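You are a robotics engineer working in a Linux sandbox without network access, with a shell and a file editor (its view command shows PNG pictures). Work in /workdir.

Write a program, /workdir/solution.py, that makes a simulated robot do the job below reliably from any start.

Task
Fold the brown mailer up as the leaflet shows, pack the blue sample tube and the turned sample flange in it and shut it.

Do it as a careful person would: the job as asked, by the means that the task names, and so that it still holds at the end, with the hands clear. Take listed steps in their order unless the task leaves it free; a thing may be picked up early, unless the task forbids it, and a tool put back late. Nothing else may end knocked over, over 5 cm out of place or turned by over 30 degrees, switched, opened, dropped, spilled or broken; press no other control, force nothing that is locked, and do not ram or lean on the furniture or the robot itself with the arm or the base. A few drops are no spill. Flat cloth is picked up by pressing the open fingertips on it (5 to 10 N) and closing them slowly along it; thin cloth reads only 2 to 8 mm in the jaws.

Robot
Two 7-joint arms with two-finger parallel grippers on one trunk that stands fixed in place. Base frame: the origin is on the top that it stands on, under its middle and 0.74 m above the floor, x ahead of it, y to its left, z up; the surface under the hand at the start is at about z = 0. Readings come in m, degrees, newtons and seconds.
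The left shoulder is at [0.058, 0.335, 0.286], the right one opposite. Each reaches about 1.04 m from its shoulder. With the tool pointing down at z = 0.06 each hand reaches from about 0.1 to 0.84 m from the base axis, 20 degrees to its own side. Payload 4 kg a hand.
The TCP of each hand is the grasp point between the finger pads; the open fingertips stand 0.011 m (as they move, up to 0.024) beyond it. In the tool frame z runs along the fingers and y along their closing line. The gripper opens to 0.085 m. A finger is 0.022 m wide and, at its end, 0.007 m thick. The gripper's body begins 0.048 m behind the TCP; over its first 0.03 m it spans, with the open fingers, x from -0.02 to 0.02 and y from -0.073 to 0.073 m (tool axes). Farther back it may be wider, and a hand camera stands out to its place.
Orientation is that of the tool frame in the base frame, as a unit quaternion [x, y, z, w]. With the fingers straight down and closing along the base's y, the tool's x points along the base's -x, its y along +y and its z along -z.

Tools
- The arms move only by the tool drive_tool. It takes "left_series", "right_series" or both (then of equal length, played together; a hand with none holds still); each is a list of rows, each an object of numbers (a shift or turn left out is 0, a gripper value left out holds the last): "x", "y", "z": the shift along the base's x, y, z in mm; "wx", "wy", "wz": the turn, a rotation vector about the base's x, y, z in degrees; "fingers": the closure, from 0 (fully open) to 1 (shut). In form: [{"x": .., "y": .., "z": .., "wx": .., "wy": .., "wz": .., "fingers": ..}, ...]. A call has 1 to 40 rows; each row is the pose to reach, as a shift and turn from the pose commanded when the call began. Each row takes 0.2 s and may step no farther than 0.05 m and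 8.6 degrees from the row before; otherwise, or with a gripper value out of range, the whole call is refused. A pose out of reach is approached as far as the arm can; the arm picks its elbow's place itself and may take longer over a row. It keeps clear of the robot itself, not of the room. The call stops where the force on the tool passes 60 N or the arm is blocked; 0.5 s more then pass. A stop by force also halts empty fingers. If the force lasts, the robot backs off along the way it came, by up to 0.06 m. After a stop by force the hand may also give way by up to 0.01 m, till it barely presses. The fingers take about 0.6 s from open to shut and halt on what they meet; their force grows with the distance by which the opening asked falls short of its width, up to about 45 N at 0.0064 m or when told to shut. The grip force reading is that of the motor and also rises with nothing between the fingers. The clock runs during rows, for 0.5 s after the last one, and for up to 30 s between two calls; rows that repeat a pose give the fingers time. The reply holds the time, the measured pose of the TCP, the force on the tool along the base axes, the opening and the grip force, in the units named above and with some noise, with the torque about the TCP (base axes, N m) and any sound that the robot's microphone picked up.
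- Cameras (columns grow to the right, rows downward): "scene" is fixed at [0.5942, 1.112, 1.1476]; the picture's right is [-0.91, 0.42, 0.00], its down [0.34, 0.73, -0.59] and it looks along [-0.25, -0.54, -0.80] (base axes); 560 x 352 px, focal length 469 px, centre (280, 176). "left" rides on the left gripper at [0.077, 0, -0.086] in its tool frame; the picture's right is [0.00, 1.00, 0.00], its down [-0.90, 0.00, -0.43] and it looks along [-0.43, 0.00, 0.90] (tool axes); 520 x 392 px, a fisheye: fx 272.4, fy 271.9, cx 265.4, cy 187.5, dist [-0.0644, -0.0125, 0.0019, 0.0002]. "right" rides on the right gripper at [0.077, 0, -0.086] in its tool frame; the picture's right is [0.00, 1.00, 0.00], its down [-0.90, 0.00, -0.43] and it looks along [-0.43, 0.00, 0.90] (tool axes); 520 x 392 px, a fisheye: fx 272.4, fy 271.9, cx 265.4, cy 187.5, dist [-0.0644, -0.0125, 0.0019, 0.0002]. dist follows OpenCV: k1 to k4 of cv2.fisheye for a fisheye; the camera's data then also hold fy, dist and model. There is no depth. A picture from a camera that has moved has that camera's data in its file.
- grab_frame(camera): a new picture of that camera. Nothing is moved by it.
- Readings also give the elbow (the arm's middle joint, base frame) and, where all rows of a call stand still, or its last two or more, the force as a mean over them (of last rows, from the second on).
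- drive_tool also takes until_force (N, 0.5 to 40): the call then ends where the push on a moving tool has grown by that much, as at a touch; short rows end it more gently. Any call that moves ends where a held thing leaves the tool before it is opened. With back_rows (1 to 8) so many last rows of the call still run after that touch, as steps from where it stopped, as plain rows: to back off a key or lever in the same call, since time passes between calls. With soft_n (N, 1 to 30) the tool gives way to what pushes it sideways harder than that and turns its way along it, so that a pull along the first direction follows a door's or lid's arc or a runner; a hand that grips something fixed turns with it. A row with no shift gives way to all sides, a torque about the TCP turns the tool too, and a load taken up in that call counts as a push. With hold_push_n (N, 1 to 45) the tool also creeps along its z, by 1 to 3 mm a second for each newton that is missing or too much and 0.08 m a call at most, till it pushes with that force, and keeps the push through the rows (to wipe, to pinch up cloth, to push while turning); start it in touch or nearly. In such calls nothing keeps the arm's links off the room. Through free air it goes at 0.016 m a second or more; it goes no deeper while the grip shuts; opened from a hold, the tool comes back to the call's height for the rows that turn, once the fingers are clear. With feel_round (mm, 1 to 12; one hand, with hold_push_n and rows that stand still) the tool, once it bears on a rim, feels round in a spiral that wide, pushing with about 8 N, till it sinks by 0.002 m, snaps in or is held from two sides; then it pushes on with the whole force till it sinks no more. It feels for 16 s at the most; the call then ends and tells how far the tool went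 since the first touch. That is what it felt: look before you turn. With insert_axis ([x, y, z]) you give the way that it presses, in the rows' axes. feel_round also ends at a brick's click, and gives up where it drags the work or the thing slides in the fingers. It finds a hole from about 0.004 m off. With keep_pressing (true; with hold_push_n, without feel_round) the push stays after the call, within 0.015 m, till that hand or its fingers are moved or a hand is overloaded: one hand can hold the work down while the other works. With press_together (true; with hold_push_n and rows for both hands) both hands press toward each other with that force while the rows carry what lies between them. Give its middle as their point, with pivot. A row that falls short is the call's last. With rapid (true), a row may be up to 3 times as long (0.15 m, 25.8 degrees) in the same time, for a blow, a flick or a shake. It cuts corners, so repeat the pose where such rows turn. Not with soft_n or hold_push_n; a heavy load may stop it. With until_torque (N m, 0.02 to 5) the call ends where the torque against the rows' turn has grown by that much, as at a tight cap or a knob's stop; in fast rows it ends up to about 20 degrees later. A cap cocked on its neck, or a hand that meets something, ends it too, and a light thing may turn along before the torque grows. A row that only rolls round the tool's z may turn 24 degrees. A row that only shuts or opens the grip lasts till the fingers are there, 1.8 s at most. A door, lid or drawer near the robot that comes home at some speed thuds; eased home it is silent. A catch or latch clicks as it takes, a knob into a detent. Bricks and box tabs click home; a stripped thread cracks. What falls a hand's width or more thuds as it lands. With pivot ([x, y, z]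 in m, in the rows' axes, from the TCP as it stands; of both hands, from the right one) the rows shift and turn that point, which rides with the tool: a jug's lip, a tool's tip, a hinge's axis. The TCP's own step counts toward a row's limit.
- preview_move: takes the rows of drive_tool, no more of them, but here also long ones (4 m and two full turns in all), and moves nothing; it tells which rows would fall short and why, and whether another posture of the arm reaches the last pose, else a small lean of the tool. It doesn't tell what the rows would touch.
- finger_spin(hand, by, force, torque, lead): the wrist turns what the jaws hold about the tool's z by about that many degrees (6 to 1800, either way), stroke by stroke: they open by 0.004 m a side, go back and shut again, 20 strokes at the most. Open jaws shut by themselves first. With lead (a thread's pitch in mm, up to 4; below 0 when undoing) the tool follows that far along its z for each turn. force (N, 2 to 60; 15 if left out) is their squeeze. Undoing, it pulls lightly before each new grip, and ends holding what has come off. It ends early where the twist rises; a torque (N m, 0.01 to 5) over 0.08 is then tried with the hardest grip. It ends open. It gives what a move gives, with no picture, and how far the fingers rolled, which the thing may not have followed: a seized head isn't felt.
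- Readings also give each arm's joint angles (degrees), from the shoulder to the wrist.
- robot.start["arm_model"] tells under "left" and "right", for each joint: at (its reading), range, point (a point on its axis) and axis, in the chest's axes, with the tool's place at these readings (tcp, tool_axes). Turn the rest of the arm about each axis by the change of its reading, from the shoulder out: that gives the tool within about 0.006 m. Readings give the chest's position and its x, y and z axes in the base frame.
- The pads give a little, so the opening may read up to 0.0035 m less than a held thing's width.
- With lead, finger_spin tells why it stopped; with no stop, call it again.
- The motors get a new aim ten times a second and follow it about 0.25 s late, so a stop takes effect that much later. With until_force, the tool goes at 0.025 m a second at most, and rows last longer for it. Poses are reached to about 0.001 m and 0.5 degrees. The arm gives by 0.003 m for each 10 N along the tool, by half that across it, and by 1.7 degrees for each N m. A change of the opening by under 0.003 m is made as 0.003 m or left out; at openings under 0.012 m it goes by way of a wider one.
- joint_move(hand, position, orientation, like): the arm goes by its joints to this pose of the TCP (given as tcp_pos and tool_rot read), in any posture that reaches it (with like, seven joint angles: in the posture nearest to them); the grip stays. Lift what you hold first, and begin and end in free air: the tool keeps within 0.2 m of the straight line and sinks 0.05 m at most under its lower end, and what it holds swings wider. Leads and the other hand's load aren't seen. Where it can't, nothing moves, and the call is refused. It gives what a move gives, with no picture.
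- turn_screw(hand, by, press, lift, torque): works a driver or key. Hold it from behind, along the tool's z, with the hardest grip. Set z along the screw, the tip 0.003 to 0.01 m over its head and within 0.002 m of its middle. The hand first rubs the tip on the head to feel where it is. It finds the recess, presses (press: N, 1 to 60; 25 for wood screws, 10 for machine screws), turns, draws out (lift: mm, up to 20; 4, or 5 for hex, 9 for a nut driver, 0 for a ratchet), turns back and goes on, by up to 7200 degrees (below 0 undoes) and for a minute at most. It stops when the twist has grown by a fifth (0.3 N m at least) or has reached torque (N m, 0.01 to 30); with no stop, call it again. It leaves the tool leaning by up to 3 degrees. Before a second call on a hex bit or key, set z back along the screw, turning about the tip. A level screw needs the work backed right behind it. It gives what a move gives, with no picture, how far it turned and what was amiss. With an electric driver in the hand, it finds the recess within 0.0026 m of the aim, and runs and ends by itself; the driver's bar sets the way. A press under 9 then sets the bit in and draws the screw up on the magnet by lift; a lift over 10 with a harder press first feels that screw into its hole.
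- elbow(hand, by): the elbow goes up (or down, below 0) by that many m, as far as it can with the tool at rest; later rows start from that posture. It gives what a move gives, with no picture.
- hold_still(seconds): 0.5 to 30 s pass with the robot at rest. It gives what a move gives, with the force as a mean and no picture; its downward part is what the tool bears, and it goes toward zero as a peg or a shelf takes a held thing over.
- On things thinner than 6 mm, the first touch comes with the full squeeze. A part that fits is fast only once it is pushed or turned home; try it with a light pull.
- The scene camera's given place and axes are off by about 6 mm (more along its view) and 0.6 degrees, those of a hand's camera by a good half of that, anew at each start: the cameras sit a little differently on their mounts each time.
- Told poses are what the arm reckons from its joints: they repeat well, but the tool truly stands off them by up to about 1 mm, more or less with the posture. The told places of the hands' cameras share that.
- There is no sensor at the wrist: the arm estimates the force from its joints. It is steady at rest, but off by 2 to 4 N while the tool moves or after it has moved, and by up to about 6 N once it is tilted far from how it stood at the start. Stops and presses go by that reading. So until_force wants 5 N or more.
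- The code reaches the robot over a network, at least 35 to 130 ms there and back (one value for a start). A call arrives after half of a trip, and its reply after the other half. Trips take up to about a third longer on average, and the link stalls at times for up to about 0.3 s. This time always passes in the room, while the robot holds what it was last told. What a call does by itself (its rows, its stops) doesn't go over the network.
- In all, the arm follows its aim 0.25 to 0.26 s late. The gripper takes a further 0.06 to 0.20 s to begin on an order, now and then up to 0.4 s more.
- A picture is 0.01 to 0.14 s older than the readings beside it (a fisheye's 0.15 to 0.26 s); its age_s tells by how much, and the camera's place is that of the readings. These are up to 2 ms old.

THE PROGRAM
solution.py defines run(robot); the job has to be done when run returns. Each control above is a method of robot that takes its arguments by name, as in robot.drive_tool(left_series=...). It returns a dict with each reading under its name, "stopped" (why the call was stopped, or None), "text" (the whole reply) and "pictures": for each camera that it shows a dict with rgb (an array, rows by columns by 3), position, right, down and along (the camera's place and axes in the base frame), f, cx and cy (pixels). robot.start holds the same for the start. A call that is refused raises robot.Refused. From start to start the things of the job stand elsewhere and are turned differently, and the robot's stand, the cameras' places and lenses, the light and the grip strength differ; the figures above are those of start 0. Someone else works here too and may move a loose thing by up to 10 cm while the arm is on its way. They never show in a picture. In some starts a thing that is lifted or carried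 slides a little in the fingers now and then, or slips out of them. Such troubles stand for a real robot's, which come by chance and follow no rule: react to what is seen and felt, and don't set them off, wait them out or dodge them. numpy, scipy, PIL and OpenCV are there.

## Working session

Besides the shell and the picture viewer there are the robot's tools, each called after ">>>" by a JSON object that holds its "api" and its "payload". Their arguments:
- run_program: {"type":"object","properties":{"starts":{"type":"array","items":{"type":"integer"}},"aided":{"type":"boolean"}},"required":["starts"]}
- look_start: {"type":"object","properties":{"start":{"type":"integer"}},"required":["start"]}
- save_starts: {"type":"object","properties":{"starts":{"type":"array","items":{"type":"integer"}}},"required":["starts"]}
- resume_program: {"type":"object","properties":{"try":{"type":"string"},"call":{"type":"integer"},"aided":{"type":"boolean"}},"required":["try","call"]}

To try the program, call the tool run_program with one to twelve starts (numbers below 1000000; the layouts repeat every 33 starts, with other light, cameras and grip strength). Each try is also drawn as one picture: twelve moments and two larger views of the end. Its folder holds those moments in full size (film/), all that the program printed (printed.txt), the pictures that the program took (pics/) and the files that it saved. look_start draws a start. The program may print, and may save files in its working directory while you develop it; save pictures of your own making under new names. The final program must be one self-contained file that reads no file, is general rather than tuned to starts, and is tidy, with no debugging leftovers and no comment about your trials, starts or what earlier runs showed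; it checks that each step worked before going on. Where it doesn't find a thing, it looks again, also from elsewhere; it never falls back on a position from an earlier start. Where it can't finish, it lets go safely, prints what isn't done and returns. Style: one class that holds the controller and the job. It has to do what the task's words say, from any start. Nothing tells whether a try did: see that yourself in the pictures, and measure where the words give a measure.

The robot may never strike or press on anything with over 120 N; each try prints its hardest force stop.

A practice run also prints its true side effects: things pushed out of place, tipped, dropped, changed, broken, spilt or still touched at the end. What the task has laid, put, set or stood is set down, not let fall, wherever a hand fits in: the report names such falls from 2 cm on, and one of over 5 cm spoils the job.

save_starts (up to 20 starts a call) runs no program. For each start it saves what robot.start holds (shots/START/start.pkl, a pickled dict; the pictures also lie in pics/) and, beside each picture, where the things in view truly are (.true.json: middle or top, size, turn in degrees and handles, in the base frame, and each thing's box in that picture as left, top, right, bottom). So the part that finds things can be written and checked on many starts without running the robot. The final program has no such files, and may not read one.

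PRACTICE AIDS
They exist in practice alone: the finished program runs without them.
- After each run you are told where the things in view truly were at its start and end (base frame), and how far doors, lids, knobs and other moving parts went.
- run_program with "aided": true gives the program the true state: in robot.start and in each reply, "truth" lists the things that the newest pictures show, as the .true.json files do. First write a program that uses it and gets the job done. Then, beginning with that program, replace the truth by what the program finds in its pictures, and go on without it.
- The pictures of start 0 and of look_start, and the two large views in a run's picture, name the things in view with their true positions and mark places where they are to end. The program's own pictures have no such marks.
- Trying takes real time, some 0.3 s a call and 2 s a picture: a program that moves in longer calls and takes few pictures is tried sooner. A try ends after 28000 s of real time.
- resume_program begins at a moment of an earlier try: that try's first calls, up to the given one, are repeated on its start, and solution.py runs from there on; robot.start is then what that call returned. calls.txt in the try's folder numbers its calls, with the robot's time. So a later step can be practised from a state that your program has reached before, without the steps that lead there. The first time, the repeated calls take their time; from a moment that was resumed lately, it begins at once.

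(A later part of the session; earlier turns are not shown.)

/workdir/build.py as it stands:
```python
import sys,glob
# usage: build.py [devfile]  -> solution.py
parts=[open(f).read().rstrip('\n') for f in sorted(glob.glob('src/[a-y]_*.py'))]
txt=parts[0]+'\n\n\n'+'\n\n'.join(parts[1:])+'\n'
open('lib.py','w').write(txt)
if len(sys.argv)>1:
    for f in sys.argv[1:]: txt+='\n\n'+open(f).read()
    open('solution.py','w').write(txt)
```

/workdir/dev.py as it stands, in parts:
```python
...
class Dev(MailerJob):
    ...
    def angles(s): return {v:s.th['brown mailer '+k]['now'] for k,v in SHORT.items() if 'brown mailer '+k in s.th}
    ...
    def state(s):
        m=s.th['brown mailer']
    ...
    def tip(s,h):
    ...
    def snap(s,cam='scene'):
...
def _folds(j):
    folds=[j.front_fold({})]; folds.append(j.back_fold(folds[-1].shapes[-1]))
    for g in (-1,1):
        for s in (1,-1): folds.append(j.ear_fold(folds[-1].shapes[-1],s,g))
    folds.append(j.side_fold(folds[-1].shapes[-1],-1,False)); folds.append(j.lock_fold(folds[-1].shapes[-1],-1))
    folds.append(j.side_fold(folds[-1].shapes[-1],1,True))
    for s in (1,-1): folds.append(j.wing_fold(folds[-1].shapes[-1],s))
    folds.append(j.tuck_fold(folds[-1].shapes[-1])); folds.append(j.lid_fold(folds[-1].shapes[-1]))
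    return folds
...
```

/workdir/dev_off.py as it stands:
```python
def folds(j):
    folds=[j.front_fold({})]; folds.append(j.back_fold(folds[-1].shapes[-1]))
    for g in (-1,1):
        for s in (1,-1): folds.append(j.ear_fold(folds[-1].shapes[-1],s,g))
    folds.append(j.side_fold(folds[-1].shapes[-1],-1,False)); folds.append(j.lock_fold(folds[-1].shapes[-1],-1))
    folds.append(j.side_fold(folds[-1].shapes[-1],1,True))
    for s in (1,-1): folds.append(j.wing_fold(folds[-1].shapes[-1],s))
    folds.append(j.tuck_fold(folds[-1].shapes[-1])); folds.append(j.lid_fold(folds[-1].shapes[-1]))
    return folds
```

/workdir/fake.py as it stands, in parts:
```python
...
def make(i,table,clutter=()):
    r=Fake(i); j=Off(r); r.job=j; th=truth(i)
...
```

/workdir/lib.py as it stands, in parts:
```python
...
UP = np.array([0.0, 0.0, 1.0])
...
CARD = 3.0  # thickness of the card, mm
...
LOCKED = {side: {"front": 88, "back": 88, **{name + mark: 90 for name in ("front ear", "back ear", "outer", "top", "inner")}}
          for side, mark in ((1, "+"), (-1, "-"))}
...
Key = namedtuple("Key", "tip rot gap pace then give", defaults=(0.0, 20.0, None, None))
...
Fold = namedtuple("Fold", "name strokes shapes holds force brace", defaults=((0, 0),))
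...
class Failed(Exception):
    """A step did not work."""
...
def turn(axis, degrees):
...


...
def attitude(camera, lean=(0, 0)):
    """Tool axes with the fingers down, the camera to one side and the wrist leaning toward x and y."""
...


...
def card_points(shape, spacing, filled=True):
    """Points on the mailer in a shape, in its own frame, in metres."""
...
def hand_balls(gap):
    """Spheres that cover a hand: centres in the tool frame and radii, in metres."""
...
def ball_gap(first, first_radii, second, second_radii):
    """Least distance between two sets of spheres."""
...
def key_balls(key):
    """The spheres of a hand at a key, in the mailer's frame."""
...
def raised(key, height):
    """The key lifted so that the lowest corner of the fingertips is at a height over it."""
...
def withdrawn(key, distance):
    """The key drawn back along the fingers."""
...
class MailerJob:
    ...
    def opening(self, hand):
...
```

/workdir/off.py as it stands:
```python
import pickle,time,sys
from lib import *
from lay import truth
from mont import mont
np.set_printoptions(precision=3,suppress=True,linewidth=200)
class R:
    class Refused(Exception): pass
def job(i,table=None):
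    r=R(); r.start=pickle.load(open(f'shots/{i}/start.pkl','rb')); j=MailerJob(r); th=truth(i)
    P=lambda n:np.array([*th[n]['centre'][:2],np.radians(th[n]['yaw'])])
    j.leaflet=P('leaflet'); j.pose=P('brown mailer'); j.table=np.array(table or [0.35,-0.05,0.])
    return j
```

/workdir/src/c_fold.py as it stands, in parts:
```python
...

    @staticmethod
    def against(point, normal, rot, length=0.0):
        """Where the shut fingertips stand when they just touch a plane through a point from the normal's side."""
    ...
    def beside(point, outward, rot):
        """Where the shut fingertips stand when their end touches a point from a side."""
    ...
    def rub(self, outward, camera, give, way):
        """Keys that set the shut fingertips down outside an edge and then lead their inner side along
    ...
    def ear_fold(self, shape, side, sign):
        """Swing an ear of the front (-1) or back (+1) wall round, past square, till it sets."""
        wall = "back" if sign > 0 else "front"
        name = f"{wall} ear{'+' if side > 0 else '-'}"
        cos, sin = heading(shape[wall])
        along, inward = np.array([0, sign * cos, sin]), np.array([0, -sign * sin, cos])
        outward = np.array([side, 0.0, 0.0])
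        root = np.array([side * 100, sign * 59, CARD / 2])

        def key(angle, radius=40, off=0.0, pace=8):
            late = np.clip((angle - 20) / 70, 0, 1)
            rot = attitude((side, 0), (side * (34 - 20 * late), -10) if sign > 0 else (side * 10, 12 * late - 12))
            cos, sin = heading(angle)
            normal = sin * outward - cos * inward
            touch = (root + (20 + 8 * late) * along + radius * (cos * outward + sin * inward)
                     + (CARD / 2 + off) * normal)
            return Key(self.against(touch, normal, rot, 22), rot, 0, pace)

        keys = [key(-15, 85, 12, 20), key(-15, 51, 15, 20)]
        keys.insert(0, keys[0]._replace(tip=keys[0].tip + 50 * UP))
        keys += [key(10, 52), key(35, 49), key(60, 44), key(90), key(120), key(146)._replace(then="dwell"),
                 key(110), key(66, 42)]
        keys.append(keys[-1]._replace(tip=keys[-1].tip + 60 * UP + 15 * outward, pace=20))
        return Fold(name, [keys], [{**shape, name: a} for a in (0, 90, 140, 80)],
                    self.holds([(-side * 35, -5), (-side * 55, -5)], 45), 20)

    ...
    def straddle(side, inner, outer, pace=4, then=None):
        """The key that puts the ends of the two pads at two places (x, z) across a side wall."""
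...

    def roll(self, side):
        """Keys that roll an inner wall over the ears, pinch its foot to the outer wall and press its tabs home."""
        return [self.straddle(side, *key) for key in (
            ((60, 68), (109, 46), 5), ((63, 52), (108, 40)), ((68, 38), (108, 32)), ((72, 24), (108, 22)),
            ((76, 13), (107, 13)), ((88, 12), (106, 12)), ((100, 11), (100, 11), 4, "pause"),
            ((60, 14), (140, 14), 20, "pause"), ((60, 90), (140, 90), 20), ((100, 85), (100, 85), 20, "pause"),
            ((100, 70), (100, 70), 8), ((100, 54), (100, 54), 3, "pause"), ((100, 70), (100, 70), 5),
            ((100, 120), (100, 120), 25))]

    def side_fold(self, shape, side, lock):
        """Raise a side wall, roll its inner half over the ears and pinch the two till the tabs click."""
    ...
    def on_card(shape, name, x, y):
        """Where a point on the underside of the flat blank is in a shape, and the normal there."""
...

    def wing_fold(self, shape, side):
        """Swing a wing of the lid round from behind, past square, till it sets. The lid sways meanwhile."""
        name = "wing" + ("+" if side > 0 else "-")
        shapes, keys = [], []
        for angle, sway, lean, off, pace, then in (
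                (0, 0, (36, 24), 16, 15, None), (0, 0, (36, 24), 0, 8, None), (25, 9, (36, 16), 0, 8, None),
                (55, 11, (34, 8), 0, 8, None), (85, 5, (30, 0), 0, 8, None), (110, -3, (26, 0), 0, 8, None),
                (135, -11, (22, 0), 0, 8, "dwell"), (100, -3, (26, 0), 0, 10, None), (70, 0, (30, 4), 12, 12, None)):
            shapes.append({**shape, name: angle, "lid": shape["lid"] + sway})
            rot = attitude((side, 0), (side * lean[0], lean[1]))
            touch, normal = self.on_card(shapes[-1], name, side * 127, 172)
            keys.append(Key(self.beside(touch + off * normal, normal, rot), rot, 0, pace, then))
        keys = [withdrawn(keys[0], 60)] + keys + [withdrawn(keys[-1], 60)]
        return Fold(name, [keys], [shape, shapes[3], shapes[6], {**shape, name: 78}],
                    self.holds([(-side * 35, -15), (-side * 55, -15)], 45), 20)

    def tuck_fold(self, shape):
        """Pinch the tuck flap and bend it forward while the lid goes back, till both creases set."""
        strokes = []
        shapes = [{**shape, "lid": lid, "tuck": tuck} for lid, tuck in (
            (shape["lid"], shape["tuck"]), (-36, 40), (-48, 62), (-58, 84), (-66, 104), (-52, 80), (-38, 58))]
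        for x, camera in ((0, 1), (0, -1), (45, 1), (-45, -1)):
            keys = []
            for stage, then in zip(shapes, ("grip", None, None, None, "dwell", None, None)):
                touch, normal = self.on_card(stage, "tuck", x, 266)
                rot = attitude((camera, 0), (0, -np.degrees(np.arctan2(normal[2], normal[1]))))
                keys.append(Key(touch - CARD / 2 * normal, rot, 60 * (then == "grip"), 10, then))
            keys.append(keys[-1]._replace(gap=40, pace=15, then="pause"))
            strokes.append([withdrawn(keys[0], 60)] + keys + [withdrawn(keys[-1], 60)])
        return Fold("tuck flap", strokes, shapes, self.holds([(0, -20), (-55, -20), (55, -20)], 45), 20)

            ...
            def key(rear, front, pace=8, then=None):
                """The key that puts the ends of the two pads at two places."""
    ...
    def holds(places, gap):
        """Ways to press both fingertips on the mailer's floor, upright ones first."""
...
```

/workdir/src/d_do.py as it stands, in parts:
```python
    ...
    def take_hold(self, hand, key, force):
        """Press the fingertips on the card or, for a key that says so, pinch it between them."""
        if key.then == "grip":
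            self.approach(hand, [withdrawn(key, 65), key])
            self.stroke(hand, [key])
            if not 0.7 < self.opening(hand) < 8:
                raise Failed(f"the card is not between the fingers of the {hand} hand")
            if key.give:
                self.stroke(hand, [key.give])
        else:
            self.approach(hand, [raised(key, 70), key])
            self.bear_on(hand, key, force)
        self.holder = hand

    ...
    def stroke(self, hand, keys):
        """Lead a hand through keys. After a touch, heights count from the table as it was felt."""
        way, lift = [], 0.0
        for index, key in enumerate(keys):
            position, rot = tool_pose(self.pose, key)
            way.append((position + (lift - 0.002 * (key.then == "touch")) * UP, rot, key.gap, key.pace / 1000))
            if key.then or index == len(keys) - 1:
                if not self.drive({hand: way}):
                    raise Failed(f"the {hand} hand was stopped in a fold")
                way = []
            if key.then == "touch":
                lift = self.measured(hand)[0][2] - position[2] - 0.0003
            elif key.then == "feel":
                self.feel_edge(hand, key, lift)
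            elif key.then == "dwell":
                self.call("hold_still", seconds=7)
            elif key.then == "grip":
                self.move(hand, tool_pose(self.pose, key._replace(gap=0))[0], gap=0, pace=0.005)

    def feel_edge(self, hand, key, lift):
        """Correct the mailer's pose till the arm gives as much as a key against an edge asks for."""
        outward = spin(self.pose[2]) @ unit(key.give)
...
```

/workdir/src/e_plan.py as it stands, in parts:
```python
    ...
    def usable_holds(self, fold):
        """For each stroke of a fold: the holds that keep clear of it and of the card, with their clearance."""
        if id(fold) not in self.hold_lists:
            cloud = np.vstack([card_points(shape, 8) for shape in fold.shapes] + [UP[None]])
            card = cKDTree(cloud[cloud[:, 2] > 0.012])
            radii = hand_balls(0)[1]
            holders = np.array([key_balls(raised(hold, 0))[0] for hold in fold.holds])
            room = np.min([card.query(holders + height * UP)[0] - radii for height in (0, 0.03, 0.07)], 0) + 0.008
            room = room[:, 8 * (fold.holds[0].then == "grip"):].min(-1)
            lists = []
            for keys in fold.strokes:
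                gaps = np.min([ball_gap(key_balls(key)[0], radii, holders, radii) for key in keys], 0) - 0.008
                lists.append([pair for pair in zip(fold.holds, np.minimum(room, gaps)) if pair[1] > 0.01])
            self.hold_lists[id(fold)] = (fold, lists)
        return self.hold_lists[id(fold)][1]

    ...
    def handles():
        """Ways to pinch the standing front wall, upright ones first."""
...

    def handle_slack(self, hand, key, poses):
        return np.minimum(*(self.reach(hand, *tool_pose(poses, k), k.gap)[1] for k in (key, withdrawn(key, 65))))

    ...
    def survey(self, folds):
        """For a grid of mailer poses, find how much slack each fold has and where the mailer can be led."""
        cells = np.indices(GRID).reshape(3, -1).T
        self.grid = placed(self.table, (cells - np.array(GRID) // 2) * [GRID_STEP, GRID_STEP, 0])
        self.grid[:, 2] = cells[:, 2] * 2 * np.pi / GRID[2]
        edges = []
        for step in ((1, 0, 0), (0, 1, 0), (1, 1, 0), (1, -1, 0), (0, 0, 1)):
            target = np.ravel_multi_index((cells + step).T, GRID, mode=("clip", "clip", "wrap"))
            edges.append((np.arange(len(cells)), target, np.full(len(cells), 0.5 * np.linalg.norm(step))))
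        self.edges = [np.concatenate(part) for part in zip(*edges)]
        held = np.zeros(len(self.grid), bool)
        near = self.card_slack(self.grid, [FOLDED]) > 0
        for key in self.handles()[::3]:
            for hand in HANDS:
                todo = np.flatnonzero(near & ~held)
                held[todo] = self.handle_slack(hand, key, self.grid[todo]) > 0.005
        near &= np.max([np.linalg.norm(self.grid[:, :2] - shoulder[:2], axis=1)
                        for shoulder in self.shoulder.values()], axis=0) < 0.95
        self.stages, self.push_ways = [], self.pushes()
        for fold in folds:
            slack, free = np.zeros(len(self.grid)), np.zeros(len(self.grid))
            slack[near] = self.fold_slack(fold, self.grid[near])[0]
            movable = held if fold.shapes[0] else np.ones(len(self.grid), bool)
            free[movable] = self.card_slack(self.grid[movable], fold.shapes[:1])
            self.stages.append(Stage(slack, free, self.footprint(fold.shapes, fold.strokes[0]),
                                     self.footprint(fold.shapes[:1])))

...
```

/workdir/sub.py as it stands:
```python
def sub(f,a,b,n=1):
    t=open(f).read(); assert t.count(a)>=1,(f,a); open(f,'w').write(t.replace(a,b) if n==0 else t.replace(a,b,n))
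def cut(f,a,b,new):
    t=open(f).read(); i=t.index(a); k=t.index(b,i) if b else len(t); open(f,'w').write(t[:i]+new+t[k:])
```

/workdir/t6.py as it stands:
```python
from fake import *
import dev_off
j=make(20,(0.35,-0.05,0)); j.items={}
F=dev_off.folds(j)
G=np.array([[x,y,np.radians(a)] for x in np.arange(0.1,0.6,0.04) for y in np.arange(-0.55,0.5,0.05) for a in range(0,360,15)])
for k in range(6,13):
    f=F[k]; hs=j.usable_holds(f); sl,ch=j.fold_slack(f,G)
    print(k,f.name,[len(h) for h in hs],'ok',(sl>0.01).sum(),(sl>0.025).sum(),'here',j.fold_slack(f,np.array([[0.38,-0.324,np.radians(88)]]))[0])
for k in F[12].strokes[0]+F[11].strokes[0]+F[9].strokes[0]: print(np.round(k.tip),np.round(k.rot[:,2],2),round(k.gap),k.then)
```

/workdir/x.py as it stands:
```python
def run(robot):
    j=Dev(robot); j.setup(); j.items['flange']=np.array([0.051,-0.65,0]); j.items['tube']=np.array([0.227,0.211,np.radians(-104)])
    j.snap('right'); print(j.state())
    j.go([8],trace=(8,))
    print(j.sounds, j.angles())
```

```bash
cd /workdir && cat > e.py <<'E'
from sub import *
f='src/c_fold.py'
cut(f,'    def roll(self, side):','    @staticmethod\n    def on_card','''    def side_fold(self, shape, side, holds):
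        """Rub a side wall's edge up, raise the wall and press the strip on its top flat till it sets."""
        mark = "+" if side > 0 else "-"
        strokes = [self.rub((side, 0), camera, 5, [((side * x, -2, z), lean, pace) for x, z, lean, pace in (
            (230, 0, 0, 4), (229, 12, 0, 5), (224, 30, 4, 6), (215, 42, 10, 6), (245, 42, 10, 20), (248, 4, 10, 20),
            (228, 4, 12, 8), (216, 24, 22, 6), (203, 43, 28, 6), (188, 51, 28, 6), (170, 56, 28, 6), (150, 68, 25, 8),
            (128, 77, 20, 8), (108, 81, 14, 8), (93, 76, 6, 4), (88, 69, 0, 4), (88, 61, 0, 3), (90, 74, 0, 4),
            (120, 92, 10, 10), (175, 85, 20, 15), (190, 130, 20, 25))]) for camera in ((0, -1), (side, 0))]
        strokes = [keys[:-5] + [keys[-5]._replace(then="dwell")] + keys[-4:] for keys in strokes]
        shapes = [{**shape, "outer" + mark: o, "top" + mark: t, "inner" + mark: i}
                  for o, t, i in ((0, 0, 0), (45, 15, 20), (90, 20, 20), (90, 80, 15), (52, 48, 15))]
        return Fold("side wall" + mark, strokes, shapes, holds, 20)

    def lock_fold(self, shape, side, holds):
        """Roll a creased side wall over the ears, pinch its foot to the outer wall and press its tabs home."""
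        mark = "+" if side > 0 else "-"
        keys = [self.straddle(side, *key) for key in (
            ((175, 135), (222, 112), 20), ((170, 84), (217, 60), 20), ((115, 86), (162, 58), 10), ((87, 82), (136, 54), 8),
            ((68, 74), (118, 46), 6), ((60, 62), (109, 42), 5), ((63, 50), (108, 38)), ((68, 38), (108, 32)),
            ((72, 24), (108, 22)), ((76, 13), (107, 13)), ((88, 12), (106, 12)), ((100, 11), (100, 11), 4, "pause"),
            ((60, 14), (140, 14), 20, "pause"), ((60, 90), (140, 90), 20), ((100, 85), (100, 85), 20, "pause"),
            ((100, 70), (100, 70), 8), ((100, 54), (100, 54), 3, "pause"), ((100, 70), (100, 70), 5),
            ((100, 120), (100, 120), 25))]
        shapes = [shape, {**shape, "outer" + mark: 90, "top" + mark: 70, "inner" + mark: 25}, {**shape, **LOCKED[side]}]
        return Fold("inner wall" + mark, [keys], shapes, holds, 20)

    @staticmethod
    def ear_grips(side):
        """Ways to pinch a back ear and stand the back wall upright with it."""
        hinge, tilt = np.array([0, 59, CARD / 2]), turn((1, 0, 0), 14)
        grips = [Key(np.array([side * 102, 36, 30]), attitude((0, camera), (0, lean)), 40, 15, "grip")
                 for camera in (-1, 1) for lean in (0, -12, 12, -25)]
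        return [key._replace(give=Key(hinge + tilt @ (key.tip - hinge) - 3 * UP, tilt @ key.rot, 0, 4)) for key in grips]

    @staticmethod
    def wall_grips(places):
        """Ways to pinch the standing front wall, upright ones first."""
        return [Key((x, -60, 34), attitude((camera, 0), (lean, -2)), 44, 15, "grip")
                for lean in (0, 15, -15, 28, -28) for x in places for camera in (1, -1)]

''')
cut(f,'    def wing_fold(','    def tuck_fold','''    def wing_fold(self, shape, side):
        """Swing a wing of the lid round from behind, past square, while the other hand pinches the lid."""
        name = "wing" + ("+" if side > 0 else "-")
        keys = []
        for angle, lean, off, pace, then in (
                (0, (34, 24), 16, 15, None), (0, (34, 24), 0, 8, None), (25, (34, 18), 0, 8, None),
                (55, (34, 12), 0, 8, None), (85, (30, 6), 0, 8, None), (115, (26, 0), 0, 8, None),
                (148, (22, 0), 0, 8, "dwell"), (115, (26, 0), 0, 10, None), (75, (30, 6), 12, 12, None)):
            rot = attitude((side, 0), (side * lean[0], lean[1]))
            touch, normal = self.on_card({**shape, name: angle}, name, side * 130, 185)
            keys.append(Key(self.beside(touch + off * normal, normal, rot), rot, 0, pace, then))
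        keys = [withdrawn(keys[0], 60)] + keys + [withdrawn(keys[-1], 60)]
        grips = []
        for x in (0, -30):
            touch, normal = self.on_card(shape, "lid", side * x, 226)
            grips += [Key(touch - CARD / 2 * normal, attitude((camera, 0), (lean, self.slope(normal))), 70, 15, "grip")
                      for lean in (0, -side * 12) for camera in (-side, side)]
        return Fold(name, [keys], [{**shape, name: angle} for angle in (0, 60, 148, 86)], grips, 0)

    @staticmethod
    def slope(normal):
        """How far a panel with some normal leans back."""
        return -np.degrees(np.arctan2(normal[2], normal[1]))

''')
sub(f,"rot = attitude((camera, 0), (0, -np.degrees(np.arctan2(normal[2], normal[1]))))\n                keys.append(Key(touch","rot = attitude((camera, 0), (0, self.slope(normal)))\n                keys.append(Key(touch")
sub(f,'strokes, shapes, self.holds([(0, -20), (-55, -20), (55, -20)], 45), 20)','strokes, shapes, self.wall_grips((65, -65)), 0)')
sub(f,'''                    self.holds([(-side * 35, -5), (-side * 55, -5)], 45), 20)''','''                    self.holds([(-side * 35, -5), (-side * 55, -5)], 45) if sign > 0 else
                    self.wall_grips((-side * 30, -side * 55)), 20)''')
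f='src/e_plan.py'
cut(f,'    @staticmethod\n    def handles','    def handle_slack','')
sub(f,'self.handles()','self.wall_grips((40, -40))',0)
sub(f,'''room[:, 8 * (fold.holds[0].then == "grip"):]''','''room[:, 8 * (fold.holds[0].tip[2] > 2 * CARD):]''')
sub('src/d_do.py','0.7 < self.opening(hand) < 8','0.7 < self.opening(hand) < 8')
for f,a in (('dev.py','_folds'),('dev_off.py','folds')):
    cut(f,'    folds.append(j.side_fold(folds[-1].shapes[-1],-1,False))','    for s in (1,-1): folds.append(j.wing','''    folds.append(j.side_fold(folds[-1].shapes[-1],-1,j.holds([(45,-5),(62,-5)],45))); folds.append(j.lock_fold(folds[-1].shapes[-1],-1,j.ear_grips(1)))
    folds.append(j.side_fold(folds[-1].shapes[-1],1,j.wall_grips((-40,-65)))); folds.append(j.lock_fold(folds[-1].shapes[-1],1,j.wall_grips((-40,-65))))
''')
sub('t6.py','range(6,13)','range(2,14)')
cut('t6.py','for k in F[12]',None,'')
E
python e.py && python build.py dev.py x.py && time python t6.py
```

```text
2 front ear+ [11] ok 267 133 here [0.]
3 front ear- [11] ok 283 144 here [0.021]
4 back ear+ [41] ok 362 113 here [0.022]
5 back ear- [38] ok 356 97 here [0.025]
6 side wall- [25, 30] ok 352 0 here [0.019]
7 inner wall- [4] ok 220 97 here [0.022]
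8 side wall+ [11, 12] ok 323 174 here [0.033]
9 inner wall+ [11] ok 307 153 here [0.044]
10 wing+ [0] ok 0 0 here [0.]
11 wing- [0] ok 0 0 here [0.]
12 tuck flap [7, 7, 7, 7] ok 1230 740 here [0.]
13 lid [5, 5] ok 239 53 here [0.]
real	0m10.864s
user	0m9.823s
sys	0m0.634s
```

```bash
cd /workdir && cat > t7.py <<'E'
from fake import *
import dev_off,sys
j=make(20,(0.35,-0.05,0)); j.items={}
F=dev_off.folds(j)
fold=F[int(sys.argv[1])]
cloud = np.vstack([card_points(shape, 8) for shape in fold.shapes] + [UP[None]])
card = cKDTree(cloud[cloud[:, 2] > 0.012]); radii = hand_balls(0)[1]
for hold in fold.holds[:12]:
    hb=key_balls(raised(hold,0))[0]
    room=np.min([card.query(hb + h * UP)[0] - radii for h in (0, 0.03, 0.07)], 0) + 0.008
    print(np.round(hold.tip),np.round(hold.rot[:,0],1),np.round(hold.rot[:,2],2),'room',np.round(room[8:]*1000).astype(int),'gaps',[int(1000*ball_gap(key_balls(key)[0], radii, hb, radii)-8) for key in fold.strokes[0]])
for k in fold.strokes[0]: print(np.round(k.tip),np.round(k.rot[:,2],2),round(k.gap),k.then)
E
python t7.py 10
```

```text
[  0. 105. 159.] [-1.  0.  0.] [-0.   -0.42 -0.91] room [  6  33  76 124 173 212  36 112 107] gaps [130, 112, 111, 121, 108, 90, 71, 48, 71, 107, 125]
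[  0. 105. 159.] [1. 0. 0.] [-0.   -0.42 -0.91] room [  6  33  76 124 173 212  36 107 112] gaps [72, 58, 57, 68, 65, 53, 43, 28, 43, 64, 71]
[  0. 105. 159.] [-1.  -0.1 -0.2] [ 0.19 -0.41 -0.89] room [  5  32  74 122 170 208  29 103  98] gaps [139, 114, 116, 124, 111, 92, 73, 54, 73, 110, 131]
[  0. 105. 159.] [1.  0.1 0.2] [ 0.19 -0.41 -0.89] room [  5  32  74 122 170 208  49 116 120] gaps [98, 85, 84, 95, 91, 79, 67, 47, 67, 89, 97]
[-30. 105. 159.] [-1.  0.  0.] [-0.   -0.42 -0.91] room [  5  33  76 124 173 212  46 113 108] gaps [157, 141, 140, 149, 137, 118, 100, 78, 100, 136, 154]
[-30. 105. 159.] [1. 0. 0.] [-0.   -0.42 -0.91] room [  5  33  76 124 173 212  35 107 112] gaps [102, 86, 85, 95, 91, 75, 61, 42, 61, 88, 100]
[-30. 105. 159.] [-1.  -0.1 -0.2] [ 0.19 -0.41 -0.89] room [  5  32  74 122 171 209  46 110 106] gaps [169, 143, 144, 152, 139, 121, 103, 83, 103, 138, 161]
[-30. 105. 159.] [1.  0.1 0.2] [ 0.19 -0.41 -0.89] room [  5  32  74 122 171 209  49 116 120] gaps [127, 113, 112, 122, 117, 102, 86, 66, 86, 115, 125]
[162. 132. 157.] [-0.52 -0.35 -0.78] 0 None
[130. 111. 111.] [-0.52 -0.35 -0.78] 0 None
[130.  96. 117.] [-0.52 -0.35 -0.78] 0 None
[136.  80. 120.] [-0.54 -0.26 -0.8 ] 0 None
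[124.  67. 127.] [-0.55 -0.17 -0.82] 0 None
[106.  56. 132.] [-0.5  -0.09 -0.86] 0 None
[ 87.  48. 132.] [-0.44 -0.   -0.9 ] 0 None
[ 71.  60. 126.] [-0.37 -0.   -0.93] 0 dwell
[ 87.  48. 132.] [-0.44 -0.   -0.9 ] 0 None
[124.  65. 129.] [-0.5  -0.09 -0.86] 0 None
[154.  70. 181.] [-0.5  -0.09 -0.86] 0 None
```

```bash
cd /workdir && sed -i 's/room\[:, 8 \* (fold.holds/room[:, 9 * (fold.holds/' src/e_plan.py && cat > x.py <<'E'
def run(robot):
    j=Dev(robot); j.setup(); j.items['flange']=np.array([0.051,-0.65,0]); j.items['tube']=np.array([0.227,0.211,np.radians(-104)])
    j.snap('right'); print(j.state())
    j.go([8,9],trace=(8,9))
    print(j.sounds, j.angles())
E
python build.py dev.py x.py && python t6.py | tail -4
```

```text
10 wing+ [8] ok 287 166 here [0.]
11 wing- [8] ok 295 168 here [0.004]
12 tuck flap [7, 7, 7, 7] ok 1230 740 here [0.]
13 lid [5, 5] ok 239 57 here [0.]
```

>>> {"api": "resume_program", "payload": {"try": "042_start20", "call": 254, "aided": true}}

```text
start 20: the program ran to its end; ended at 661 s after 60 calls; force stops 0; side effects: none; picture: runs/044_start20/film.png
truly, at the start (base frame, m): brown mailer middle [0.242, -0.069, 0.002], turned -166.0 degrees; blue sample tube middle [0.227, 0.211, 0.01], turned -104.0 degrees; brown mailer inside top [0.243, -0.073, 0.003], turned -166.0 degrees; turned sample flange middle [0.01, -0.205, 0.009], turned 124.0 degrees; brown mailer left front ear middle [0.342, 0.048, 0.002], turned to -0.0 degrees (shut 90.0, open 0.0); leaflet middle [0.579, -0.062, 0.133], turned -87.0 degrees; brown mailer left inner wall middle [0.439, -0.019, 0.002], turned to 0.0 degrees (shut 90.0, open 0.0); brown mailer left wall top middle [0.406, -0.027, 0.002], turned to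 0.0 degrees (shut 90.0, open 0.0); brown mailer left outer wall middle [0.372, -0.036, 0.002], turned to -0.0 degrees (shut 90.0, open 0.0); brown mailer left lid wing middle [0.398, -0.215, 0.002], turned to 0.0 degrees (shut 90.0, open 0.0); brown mailer lid middle [0.286, -0.243, 0.002], turned to -0.0 degrees (shut 90.0, open 0.0); brown mailer tuck flap middle [0.307, -0.326, 0.002], turned to -0.0 degrees (shut 90.0, open 0.0); brown mailer front wall middle [0.219, 0.018, 0.002], turned to 0.0 degrees (shut 90.0, open 0.0); brown mailer left back ear middle [0.386, -0.125, 0.002], turned to 0.0 degrees (shut 90.0, open 0.0); brown mailer back wall middle [0.264, -0.157, 0.002], turned to -0.0 degrees (shut 90.0, open 0.0); brown mailer right lid wing middle [0.174, -0.272, 0.002], turned to 0.0 degrees (shut 90.0, open 0.0)
truly, at the end (base frame, m): brown mailer middle [0.379, -0.325, 0.002], turned 88.0 degrees; blue sample tube middle [0.227, 0.211, 0.01], turned -104.0 degrees; brown mailer inside top [0.375, -0.325, 0.003], turned 88.0 degrees; turned sample flange middle [0.051, -0.65, 0.009], turned 79.0 degrees; brown mailer left wall top middle [0.376, -0.425, 0.065], turned to 89.3 degrees (shut 90.0, open 0.0); brown mailer right lid wing middle [0.296, -0.207, 0.117], turned to 0.1 degrees (shut 90.0, open 0.0); brown mailer left front ear middle [0.409, -0.426, 0.032], turned to 89.5 degrees (shut 90.0, open 0.0); brown mailer front wall middle [0.439, -0.327, 0.033], turned to 88.4 degrees (shut 90.0, open 0.0); brown mailer left inner wall middle [0.376, -0.421, 0.034], turned to 90.1 degrees (shut 90.0, open 0.0); brown mailer left outer wall middle [0.376, -0.428, 0.033], turned to 89.5 degrees (shut 90.0, open 0.0); brown mailer right front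 ear middle [0.416, -0.221, 0.032], turned to 79.2 degrees (shut 90.0, open 0.0); brown mailer right back ear middle [0.346, -0.212, 0.033], turned to 64.3 degrees (shut 90.0, open 0.0); brown mailer left back ear middle [0.342, -0.424, 0.033], turned to 89.5 degrees (shut 90.0, open 0.0); brown mailer lid middle [0.293, -0.322, 0.116], turned to -23.7 degrees (shut 90.0, open 0.0); brown mailer right outer wall middle [0.383, -0.19, 0.002], turned to 0.2 degrees (shut 90.0, open 0.0); brown mailer right inner wall middle [0.385, -0.131, 0.025], turned to 47.6 degrees (shut 90.0, open 0.0)
truly, parts that move: brown mailer left front ear turns from 90 (shut) to 0 (open) degrees: -0 at the start, -0 to 89.5 on the way, 89.5 at the end; brown mailer left inner wall turns from 90 (shut) to 0 (open) degrees: 0 at the start, 0 to 90.1 on the way, 90.1 at the end; brown mailer left wall top turns from 90 (shut) to 0 (open) degrees: 0 at the start, 0 to 89.4 on the way, 89.3 at the end; brown mailer left outer wall turns from 90 (shut) to 0 (open) degrees: -0 at the start, -0 to 89.5 on the way, 89.5 at the end; brown mailer left lid wing turns from 90 (shut) to 0 (open) degrees: 0 at the start, 0 to 0.1 on the way, 0.1 at the end; brown mailer lid turns from 90 (shut) to 0 (open) degrees: -0 at the start, -23.7 to -0 on the way, -23.7 at the end; brown mailer tuck flap turns from 90 (shut) to 0 (open) degrees: -0 at the start, -0 to -0 on the way, -0 at the end; brown mailer front wall turns from 90 (shut) to 0 (open) degrees: 0 at the start, 0 to 88.5 on the way, 88.4 at the end
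2
14 k8[223,-2,40] 226,-2,41 op0 F 8,3,1 H-0 89.0 b=88 o+=0 t+=16 i+=25
15 k9[253,-2,40] 253,-2,40 op0 F -1,2,0 H1 -0.324 88.0 t0] o+=-0 t+=1 i+=7
16 k10[256,-2,2] 256,-2,2 op0 F 0,2,1 H1 
17 k11[236,-2,2] 243,-2,1 op0 F 12,3,1 H2 [0.381 -0.331 0.003 t1] o+=1 t+=0
18 k12[223,-2,21] 232,-3,22 op0 F 16,6,6 H2 -0.334 89.0 t+=8 i+=21
19 k13[210,-2,39] 213,-3,43 op0 F 7,4,7 H2 -0.332 88.0 t+=11 i+=45
20 k14[195,-2,47] 195,-4,51 op0 F 4,5,7 H1 -0.330 t+=9 i+=68
21 k15[177,-2,52] 177,-3,53 op0 F 2,4,2 H-0 [0.380 -0.325 0.002 t0] o+=0 t+=10 i+=88
22 k16[157,-2,64] 158,-3,64 op0 F 2,3,-1 H0 [0.379 o+=12 t+=12 i+=93
23 k17[136,-2,74] 136,-3,74 op0 F 2,1,0 H-0 -0.324 o+=-0 t+=1 i+=48
24 k18[116,-2,79] 116,-2,78 op0 F 2,2,1 H-0 -0.325
25 k19[101,-2,75] 101,-2,74 op0 F 1,1,0 H-0 o+=0
26 k20[96,-2,69] 96,-2,68 op0 F 0,1,1 H-0 
27 k21[96,-2,61] 96,-2,60 op0 F 0,2,1 H-0 
29 k22[98,-2,74] 98,-2,74 op0 F 1,4,-2 H-0 
30 k23[128,-2,90] 128,-2,91 op0 F 1,1,-2 H-0 
31 k24[183,-2,82] 183,-2,82 op0 F 2,0,0 H-0 
32 k25[198,-2,127] 198,-2,127 op0 F 2,2,-1 H-1 
34 locate: off [0. 6.] 0.0 [0.379 -0.325 0.002 88.0 t0] f=88 b=88 lid=-24 fe-=90 fe+=79 be-=90 be+=72 o-=90 t-=89 i-=90 o+=0 t+=1 i+=48
34 inner wall+ left slack [0.046] 198,-2,124 hold -65,-60,34 -100,0,0 0,3,-100
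41 k1[194,-2,72] 193,-2,72 op53 F -1,3,1 H-0 
42 k2[139,-2,72] 139,-2,72 op56 F 3,4,1 H1 
43 k3[112,-2,68] 111,-2,68 op56 F 2,2,-1 H1 
44 k4[93,-2,60] 93,-2,59 op56 F 1,3,1 H1 be+=71
45 k5[84,-2,52] 85,-2,51 op53 F 1,2,0 H-1 fe+=81
46 k6[86,-2,44] 86,-2,44 op47 F 2,2,0 H-0 fe+=82 be+=70
47 k7[88,-2,35] 87,-3,35 op41 F 2,3,0 H0 fe+=83
48 k8[90,-2,23] 91,-3,22 op35 F 1,0,0 H0 
49 k9[92,-2,13] 91,-2,12 op31 F 2,2,-1 H0 fe+=84
50 k10[97,-2,12] 97,-2,11 op18 F 0,3,-1 H0 fe+=85
51 k11[100,-2,11] 99,-2,10 op3 F 0,2,1 H0 fe+=91
52 k12[100,-2,14] 100,-2,13 op80 F 0,2,-1 H0 fe+=79 be+=64
53 k13[100,-2,90] 100,-3,89 op80 F 1,2,0 H0 
54 k14[100,-2,85] 100,-2,84 op0 F 1,2,0 H0 
55 k15[100,-2,70] 100,-2,70 op0 F 0,3,-1 H0 
56 k16[100,-2,54] 100,-2,53 op0 F 1,1,0 H0 
57 k17[100,-2,70] 100,-2,71 op0 F 0,2,0 H0 
58 k18[100,-2,120] 100,-2,120 op0 F -1,1,-2 H0 
60 locate: off [0. 0.] 0.0 [0.379 -0.325 0.002 88.0 t0] f=88 b=88 lid=-24 fe-=90 fe+=79 be-=90 be+=64 o-=90 t-=89 i-=90 o+=0 t+=1 i+=48
[] {'front': 88.4, 'back': 87.8, 'lid': -23.7, 'front ear-': 89.5, 'front ear+': 79.2, 'back ear-': 89.5, 'back ear+': 64.3, 'outer-': 89.5, 'top-': 89.3, 'inner-': 90.1, 'outer+': 0.2, 'top+': 1.4, 'inner+': 47.6, 'wing-': 0.1, 'wing+': 0.1}
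```

```bash
cd /workdir
cat > e.py <<'E'
from sub import *
f='src/c_fold.py'
cut(f,'    def side_fold(','    def lock_fold','''    def side_fold(self, shape, side, holds):
        """Rub a side wall's edge up, pinch it and raise the wall, then press the strip on its top flat till it sets."""
        mark = "+" if side > 0 else "-"

        def bent(outer, top, inner):
            return {**shape, "outer" + mark: outer, "top" + mark: top, "inner" + mark: inner}

        def pinch(stage, gap=0, then=None):
            touch, normal = self.on_card(stage, "inner" + mark, side * 205, -2)
            lean = np.degrees(np.arctan2(-normal[2], side * normal[0]))
            return Key(touch - CARD / 2 * normal, attitude((0, -1), (side * lean, 0)), gap, 10, then)

        keys = self.rub((side, 0), (0, -1), 5, [((side * x, -2, z), lean, pace) for x, z, lean, pace in (
            (230, 0, 0, 4), (229, 12, 0, 5), (224, 30, 4, 6), (213, 46, 10, 6), (203, 52, 10, 6), (225, 75, 20, 15))])
        grip = pinch(bent(0, 10, 42), 58, "grip")
        keys += [grip._replace(tip=grip.tip + [side * 32, 0, rise], pace=20, then=None) for rise in (45, 0)]
        keys += [grip, pinch(bent(20, 10, 32)), pinch(bent(45, 10, 24)), pinch(bent(75, 10, 12), 0, "pause"),
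                 pinch(bent(60, 10, 20)), pinch(bent(50, 10, 20), 30)]
        keys.append(withdrawn(keys[-1], 45))
        for x, z, lean, pace, then in (
                (200, 120, 25, 25, None), (192, 62, 28, 20, None), (168, 55, 28, 8, None), (150, 67, 25, 8, None),
                (128, 77, 20, 8, None), (108, 81, 14, 8, None), (93, 76, 6, 4, None), (88, 69, 0, 4, None),
                (88, 61, 0, 3, "dwell"), (90, 74, 0, 4, None), (120, 92, 10, 10, None), (175, 85, 20, 15, None),
                (190, 130, 20, 25, None)):
            rot = attitude((0, -1), (side * lean, 0))
            keys.append(Key(self.beside(np.array([side * x, -2, z]), (side, 0, 0), rot), rot, 0, pace, then))
        return Fold("side wall" + mark, [keys], [bent(*angles) for angles in (
            (0, 0, 0), (45, 10, 24), (90, 20, 20), (90, 80, 15), (52, 48, 15))], holds, 20)

''')
sub(f,'''        return [Key((x, -60, 34), attitude((camera, 0), (lean, -2)), 44, 15, "grip")
                for lean in (0, 15, -15, 28, -28) for x in places for camera in (1, -1)]
''','''        grips = [Key((x, -60, 34), attitude((camera, 0), (lean, -2)), 44, 15, "grip")
                 for lean in (0, 15, -15, 28, -28) for x in places for camera in (1, -1)]
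        return [key._replace(give=Key(key.tip - press * UP, key.rot, 0, 4)) if press else key for key in grips]
''')
sub(f,'def wall_grips(places):','def wall_grips(places, press=5):')
sub(f,'upright ones first."""\n        grips','upright ones first, and press it down by some mm."""\n        grips')
sub('src/e_plan.py','self.wall_grips((40, -40))','self.wall_grips((40, -40), 0)',0)
f='src/d_do.py'
sub(f,'''            if not 0.7 < self.opening(hand) < 8:
                raise Failed(f"the card is not between the fingers of the {hand} hand")
''','')
sub(f,'''gap=0, pace=0.005)
''','''gap=0, pace=0.005)
                if not 0.7 < self.opening(hand) < 8:
                    raise Failed(f"the card is not between the fingers of the {hand} hand")
''')
E
python e.py && python build.py dev.py x.py && python t6.py | sed -n 5,8p; python t7.py 8 | tail -34 | tr '\n' ';'
```

```text
6 side wall- [24] ok 184 0 here [0.019]
7 inner wall- [4] ok 220 108 here [0.022]
8 side wall+ [11] ok 184 96 here [0.029]
9 inner wall+ [11] ok 307 153 here [0.045]
[-40 -60  34] [ 1.  -0.   0.3] [ 0.26  0.03 -0.97] room [ 44  71 113 157 175 192  65 144 141] gaps [175, 171, 151, 151, 156, 150, 140, 174, 177, 189, 160, 141, 89, 32, 56, 80, 95, 160, 155, 134, 111, 83, 57, 36, 28, 31, 28, 62, 126, 145];[-40 -60  34] [-1.   0.  -0.3] [ 0.26  0.03 -0.97] room [ 44  71 113 157 175 192  65 136 137] gaps [223, 221, 201, 201, 204, 203, 193, 232, 221, 219, 187, 195, 146, 82, 111, 136, 150, 220, 211, 187, 166, 139, 111, 85, 71, 69, 74, 117, 184, 204];[-65 -60  34] [ 1.  -0.   0.3] [ 0.26  0.03 -0.97] room [ 43  71 113 160 180 199  84 159 145] gaps [198, 196, 176, 176, 179, 174, 164, 198, 201, 211, 182, 165, 112, 52, 78, 103, 117, 184, 179, 157, 134, 106, 79, 55, 46, 48, 46, 84, 150, 169];[-65 -60  34] [-1.   0.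  -0.3] [ 0.26  0.03 -0.97] room [ 43  71 113 160 180 199  80 139 145] gaps [248, 246, 226, 226, 228, 227, 217, 256, 245, 244, 212, 220, 170, 105, 134, 160, 174, 244, 235, 212, 190, 163, 135, 108, 94, 93, 96, 140, 209, 228];[258.  -2.  30.] [-0. -0. -1.] 0 None;[258.  -2.   0.] [-0. -0. -1.] 0 touch;[238.  -2.   0.] [-0. -0. -1.] 0 feel;[237.  -2.  12.] [-0. -0. -1.] 0 None;[232.  -2.  29.] [-0.07 -0.   -1.  ] 0 None;[221.  -2.  45.] [-0.17 -0.   -0.98] 0 None;[211.  -2.  51.] [-0.17 -0.   -0.98] 0 None;[233.  -2.  72.] [-0.34 -0.   -0.94] 0 None;[225.  -2.  73.] [-0.62 -0.   -0.79] 58 None;[225.  -2.  28.] [-0.62 -0.   -0.79] 58 None;[193.  -2.  28.] [-0.62 -0.   -0.79] 58 grip;[183.  -2.  55.] [-0.47 -0.   -0.88] 0 None;[158.  -2.  83.] [-0.19 -0.   -0.98] 0 None;[116.  -2. 101.] [ 0.12 -0.   -0.99] 0 pause;[137.  -2.  94.] [-0. -0. -1.] 0 None;[153.  -2.  87.] [-0.17 -0.   -0.98] 30 None;[161.  -2. 131.] [-0.17 -0.   -0.98] 30 None;[207.  -2. 117.] [-0.42 -0.   -0.91] 0 None;[199.  -2.  58.] [-0.47 -0.   -0.88] 0 None;[175.  -2.  51.] [-0.47 -0.   -0.88] 0 None;[157.  -2.  64.] [-0.42 -0.   -0.91] 0 None;[136.  -2.  74.] [-0.34 -0.   -0.94] 0 None;[116.  -2.  79.] [-0.24 -0.   -0.97] 0 None;[101.  -2.  75.] [-0.1  -0.   -0.99] 0 None;[96. -2. 69.] [-0. -0. -1.] 0 None;[96. -2. 61.] [-0. -0. -1.] 0 dwell;[98. -2. 74.] [-0. -0. -1.] 0 None;[128.  -2.  91.] [-0.17 -0.   -0.98] 0 None;[183.  -2.  82.] [-0.34 -0.   -0.94] 0 None;[198.  -2. 127.] [-0.34 -0.   -0.94] 0 None;
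```

>>> {"api": "resume_program", "payload": {"try": "042_start20", "call": 254, "aided": true}}

```text
start 20: the program ran to its end; ended at 679 s after 68 calls; force stops 0; side effects: none; picture: runs/045_start20/film.png
truly, at the start (base frame, m): brown mailer middle [0.242, -0.069, 0.002], turned -166.0 degrees; blue sample tube middle [0.227, 0.211, 0.01], turned -104.0 degrees; brown mailer inside top [0.243, -0.073, 0.003], turned -166.0 degrees; turned sample flange middle [0.01, -0.205, 0.009], turned 124.0 degrees; brown mailer left front ear middle [0.342, 0.048, 0.002], turned to -0.0 degrees (shut 90.0, open 0.0); leaflet middle [0.579, -0.062, 0.133], turned -87.0 degrees; brown mailer left inner wall middle [0.439, -0.019, 0.002], turned to 0.0 degrees (shut 90.0, open 0.0); brown mailer left wall top middle [0.406, -0.027, 0.002], turned to 0.0 degrees (shut 90.0, open 0.0); brown mailer left outer wall middle [0.372, -0.036, 0.002], turned to -0.0 degrees (shut 90.0, open 0.0); brown mailer left lid wing middle [0.398, -0.215, 0.002], turned to 0.0 degrees (shut 90.0, open 0.0); brown mailer lid middle [0.286, -0.243, 0.002], turned to -0.0 degrees (shut 90.0, open 0.0); brown mailer tuck flap middle [0.307, -0.326, 0.002], turned to -0.0 degrees (shut 90.0, open 0.0); brown mailer front wall middle [0.219, 0.018, 0.002], turned to 0.0 degrees (shut 90.0, open 0.0); brown mailer left back ear middle [0.386, -0.125, 0.002], turned to 0.0 degrees (shut 90.0, open 0.0); brown mailer back wall middle [0.264, -0.157, 0.002], turned to -0.0 degrees (shut 90.0, open 0.0); brown mailer right lid wing middle [0.174, -0.272, 0.002], turned to 0.0 degrees (shut 90.0, open 0.0)
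truly, at the end (base frame, m): brown mailer middle [0.382, -0.326, 0.002], turned 88.0 degrees; blue sample tube middle [0.227, 0.211, 0.01], turned -104.0 degrees; brown mailer inside top [0.378, -0.326, 0.003], turned 88.0 degrees; turned sample flange middle [0.051, -0.65, 0.009], turned 79.0 degrees; brown mailer left wall top middle [0.379, -0.426, 0.065], turned to 89.2 degrees (shut 90.0, open 0.0); brown mailer right lid wing middle [0.3, -0.208, 0.117], turned to 0.1 degrees (shut 90.0, open 0.0); brown mailer left front ear middle [0.413, -0.427, 0.032], turned to 89.5 degrees (shut 90.0, open 0.0); brown mailer front wall middle [0.442, -0.328, 0.033], turned to 88.7 degrees (shut 90.0, open 0.0); brown mailer left inner wall middle [0.379, -0.422, 0.034], turned to 90.1 degrees (shut 90.0, open 0.0); brown mailer left outer wall middle [0.379, -0.429, 0.033], turned to 89.5 degrees (shut 90.0, open 0.0); brown mailer right front ear middle [0.419, -0.222, 0.032], turned to 79.1 degrees (shut 90.0, open 0.0); brown mailer right back ear middle [0.351, -0.217, 0.032], turned to 72.7 degrees (shut 90.0, open 0.0); brown mailer right inner wall middle [0.387, -0.153, 0.051], turned to 64.1 degrees (shut 90.0, open 0.0); brown mailer left back ear middle [0.346, -0.425, 0.033], turned to 89.5 degrees (shut 90.0, open 0.0); brown mailer lid middle [0.297, -0.323, 0.116], turned to -23.6 degrees (shut 90.0, open 0.0); brown mailer right outer wall middle [0.386, -0.192, 0.01], turned to 14.8 degrees (shut 90.0, open 0.0)
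truly, parts that move: brown mailer left front ear turns from 90 (shut) to 0 (open) degrees: -0 at the start, -0 to 89.5 on the way, 89.5 at the end; brown mailer left inner wall turns from 90 (shut) to 0 (open) degrees: 0 at the start, 0 to 90.1 on the way, 90.1 at the end; brown mailer left wall top turns from 90 (shut) to 0 (open) degrees: 0 at the start, 0 to 89.4 on the way, 89.2 at the end; brown mailer left outer wall turns from 90 (shut) to 0 (open) degrees: -0 at the start, -0 to 89.5 on the way, 89.5 at the end; brown mailer left lid wing turns from 90 (shut) to 0 (open) degrees: 0 at the start, 0 to 0.1 on the way, 0.1 at the end; brown mailer lid turns from 90 (shut) to 0 (open) degrees: -0 at the start, -23.6 to -0 on the way, -23.6 at the end; brown mailer tuck flap turns from 90 (shut) to 0 (open) degrees: -0 at the start, -0 to -0 on the way, -0 at the end; brown mailer front wall turns from 90 (shut) to 0 (open) degrees: 0 at the start, 0 to 88.7 on the way, 88.7 at the end
=84 o+=48 i+=16
25 k19[161,-2,131] 161,-3,132 op30 F 1,4,0 H7 b=87 be+=81 o+=35 t+=7 i+=15
26 k20[207,-2,116] 207,-2,117 op0 F 0,2,1 H8 fe+=83
27 k21[199,-2,58] 200,-3,58 op0 F 3,4,4 H8 fe+=79 be+=72 o+=4 t+=21 i+=47
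28 k22[175,-2,51] 174,-3,54 op0 F 2,4,4 H8 o+=-0 t+=16 i+=84
29 k23[157,-2,63] 157,-3,64 op0 F 1,2,1 H8 -0.325 o+=19 i+=83
30 k24[136,-2,74] 136,-3,74 op0 F 2,2,1 H8 fe+=80 be+=73 o+=27 t+=18 i+=89
31 k25[116,-2,79] 116,-3,78 op0 F 0,3,0 H7 fe+=79 o+=20 t+=6 i+=46
32 k26[101,-2,75] 101,-2,74 op0 F 1,3,-2 H8 o+=19
33 k27[96,-2,69] 96,-2,69 op0 F 1,1,-1 H8 
34 k28[96,-2,61] 96,-3,61 op0 F 2,1,0 H8 
36 k29[98,-2,74] 98,-3,74 op0 F 0,1,0 H7 
37 k30[128,-2,90] 128,-3,90 op0 F 1,3,-1 H7 
38 k31[183,-2,82] 182,-2,81 op0 F 2,3,0 H7 
39 k32[198,-2,127] 197,-3,127 op0 F 0,1,0 H8 
41 locate: off [1. 4.] 0.0 [0.380 -0.325 0.002 88.0 t0] f=88 b=87 lid=-24 fe-=90 fe+=79 be-=90 be+=73 o-=90 t-=89 i-=90 o+=19 t+=6 i+=46
41 inner wall+ left slack [0.045] 198,-2,124 hold -65,-60,34 -100,0,0 0,3,-100
49 k1[194,-2,72] 193,-2,71 op53 F 0,2,0 H10 [0.381
50 k2[139,-2,72] 138,-2,72 op56 F 1,3,2 H9 t+=12 i+=71
51 k3[112,-2,68] 112,-2,67 op56 F 3,3,4 H8 be+=74 o+=26 t+=18 i+=103
52 k4[93,-2,60] 96,-5,65 op61 F 8,3,8 H6 [0.382 -0.329 fe+=97 be+=96 o+=35 t+=19 i+=107
53 k5[84,-2,52] 85,-4,56 op59 F 5,2,6 H6 fe+=100 be+=100 o+=43 t+=17 i+=106
54 k6[86,-2,44] 86,-3,49 op54 F 5,4,5 H6 o+=45
55 k7[88,-2,35] 89,-3,40 op49 F 7,1,4 H6 be+=101 o+=46 t+=16 i+=105
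56 k8[90,-2,23] 89,-3,31 op57 F 5,2,8 H6 fe+=91 be+=92 o+=45
57 k9[92,-2,13] 90,-3,24 op69 F 2,2,8 H6 b=88 fe+=84 be+=84 o+=42 i+=106
58 k10[97,-2,12] 95,-3,22 op67 F 3,1,5 H7 be+=83 o+=38 i+=107
59 k11[100,-2,11] 98,-3,20 op66 F 1,0,4 H7 -0.328 fe+=83 o+=36 i+=108
60 k12[100,-2,14] 94,-3,29 op76 F 4,5,22 H6 f=89 fe+=82 be+=82 o+=32 i+=109
61 k13[100,-2,90] 100,-2,89 op80 F 0,2,0 H7 -0.327 fe+=79 be+=73 o+=15 t+=7 i+=64
62 k14[100,-2,85] 100,-2,84 op0 F 1,2,-1 H7 
63 k15[100,-2,70] 100,-2,70 op0 F 0,1,1 H6 
64 k16[100,-2,54] 100,-2,54 op0 F 0,0,1 H8 -0.326
65 k17[100,-2,70] 100,-3,70 op0 F 1,1,0 H6 
66 k18[100,-2,120] 100,-2,120 op0 F 1,0,0 H8 
68 locate: off [ 2. -1.] 0.0 [0.382 -0.326 0.002 88.0 t0] f=89 b=88 lid=-24 fe-=90 fe+=79 be-=90 be+=73 o-=90 t-=89 i-=90 o+=15 t+=7 i+=64
[] {'front': 88.7, 'back': 88.2, 'lid': -23.6, 'front ear-': 89.5, 'front ear+': 79.1, 'back ear-': 89.5, 'back ear+': 72.7, 'outer-': 89.5, 'top-': 89.2, 'inner-': 90.1, 'outer+': 14.8, 'top+': 7.2, 'inner+': 64.1, 'wing-': 0.1, 'wing+': 0.1}
```

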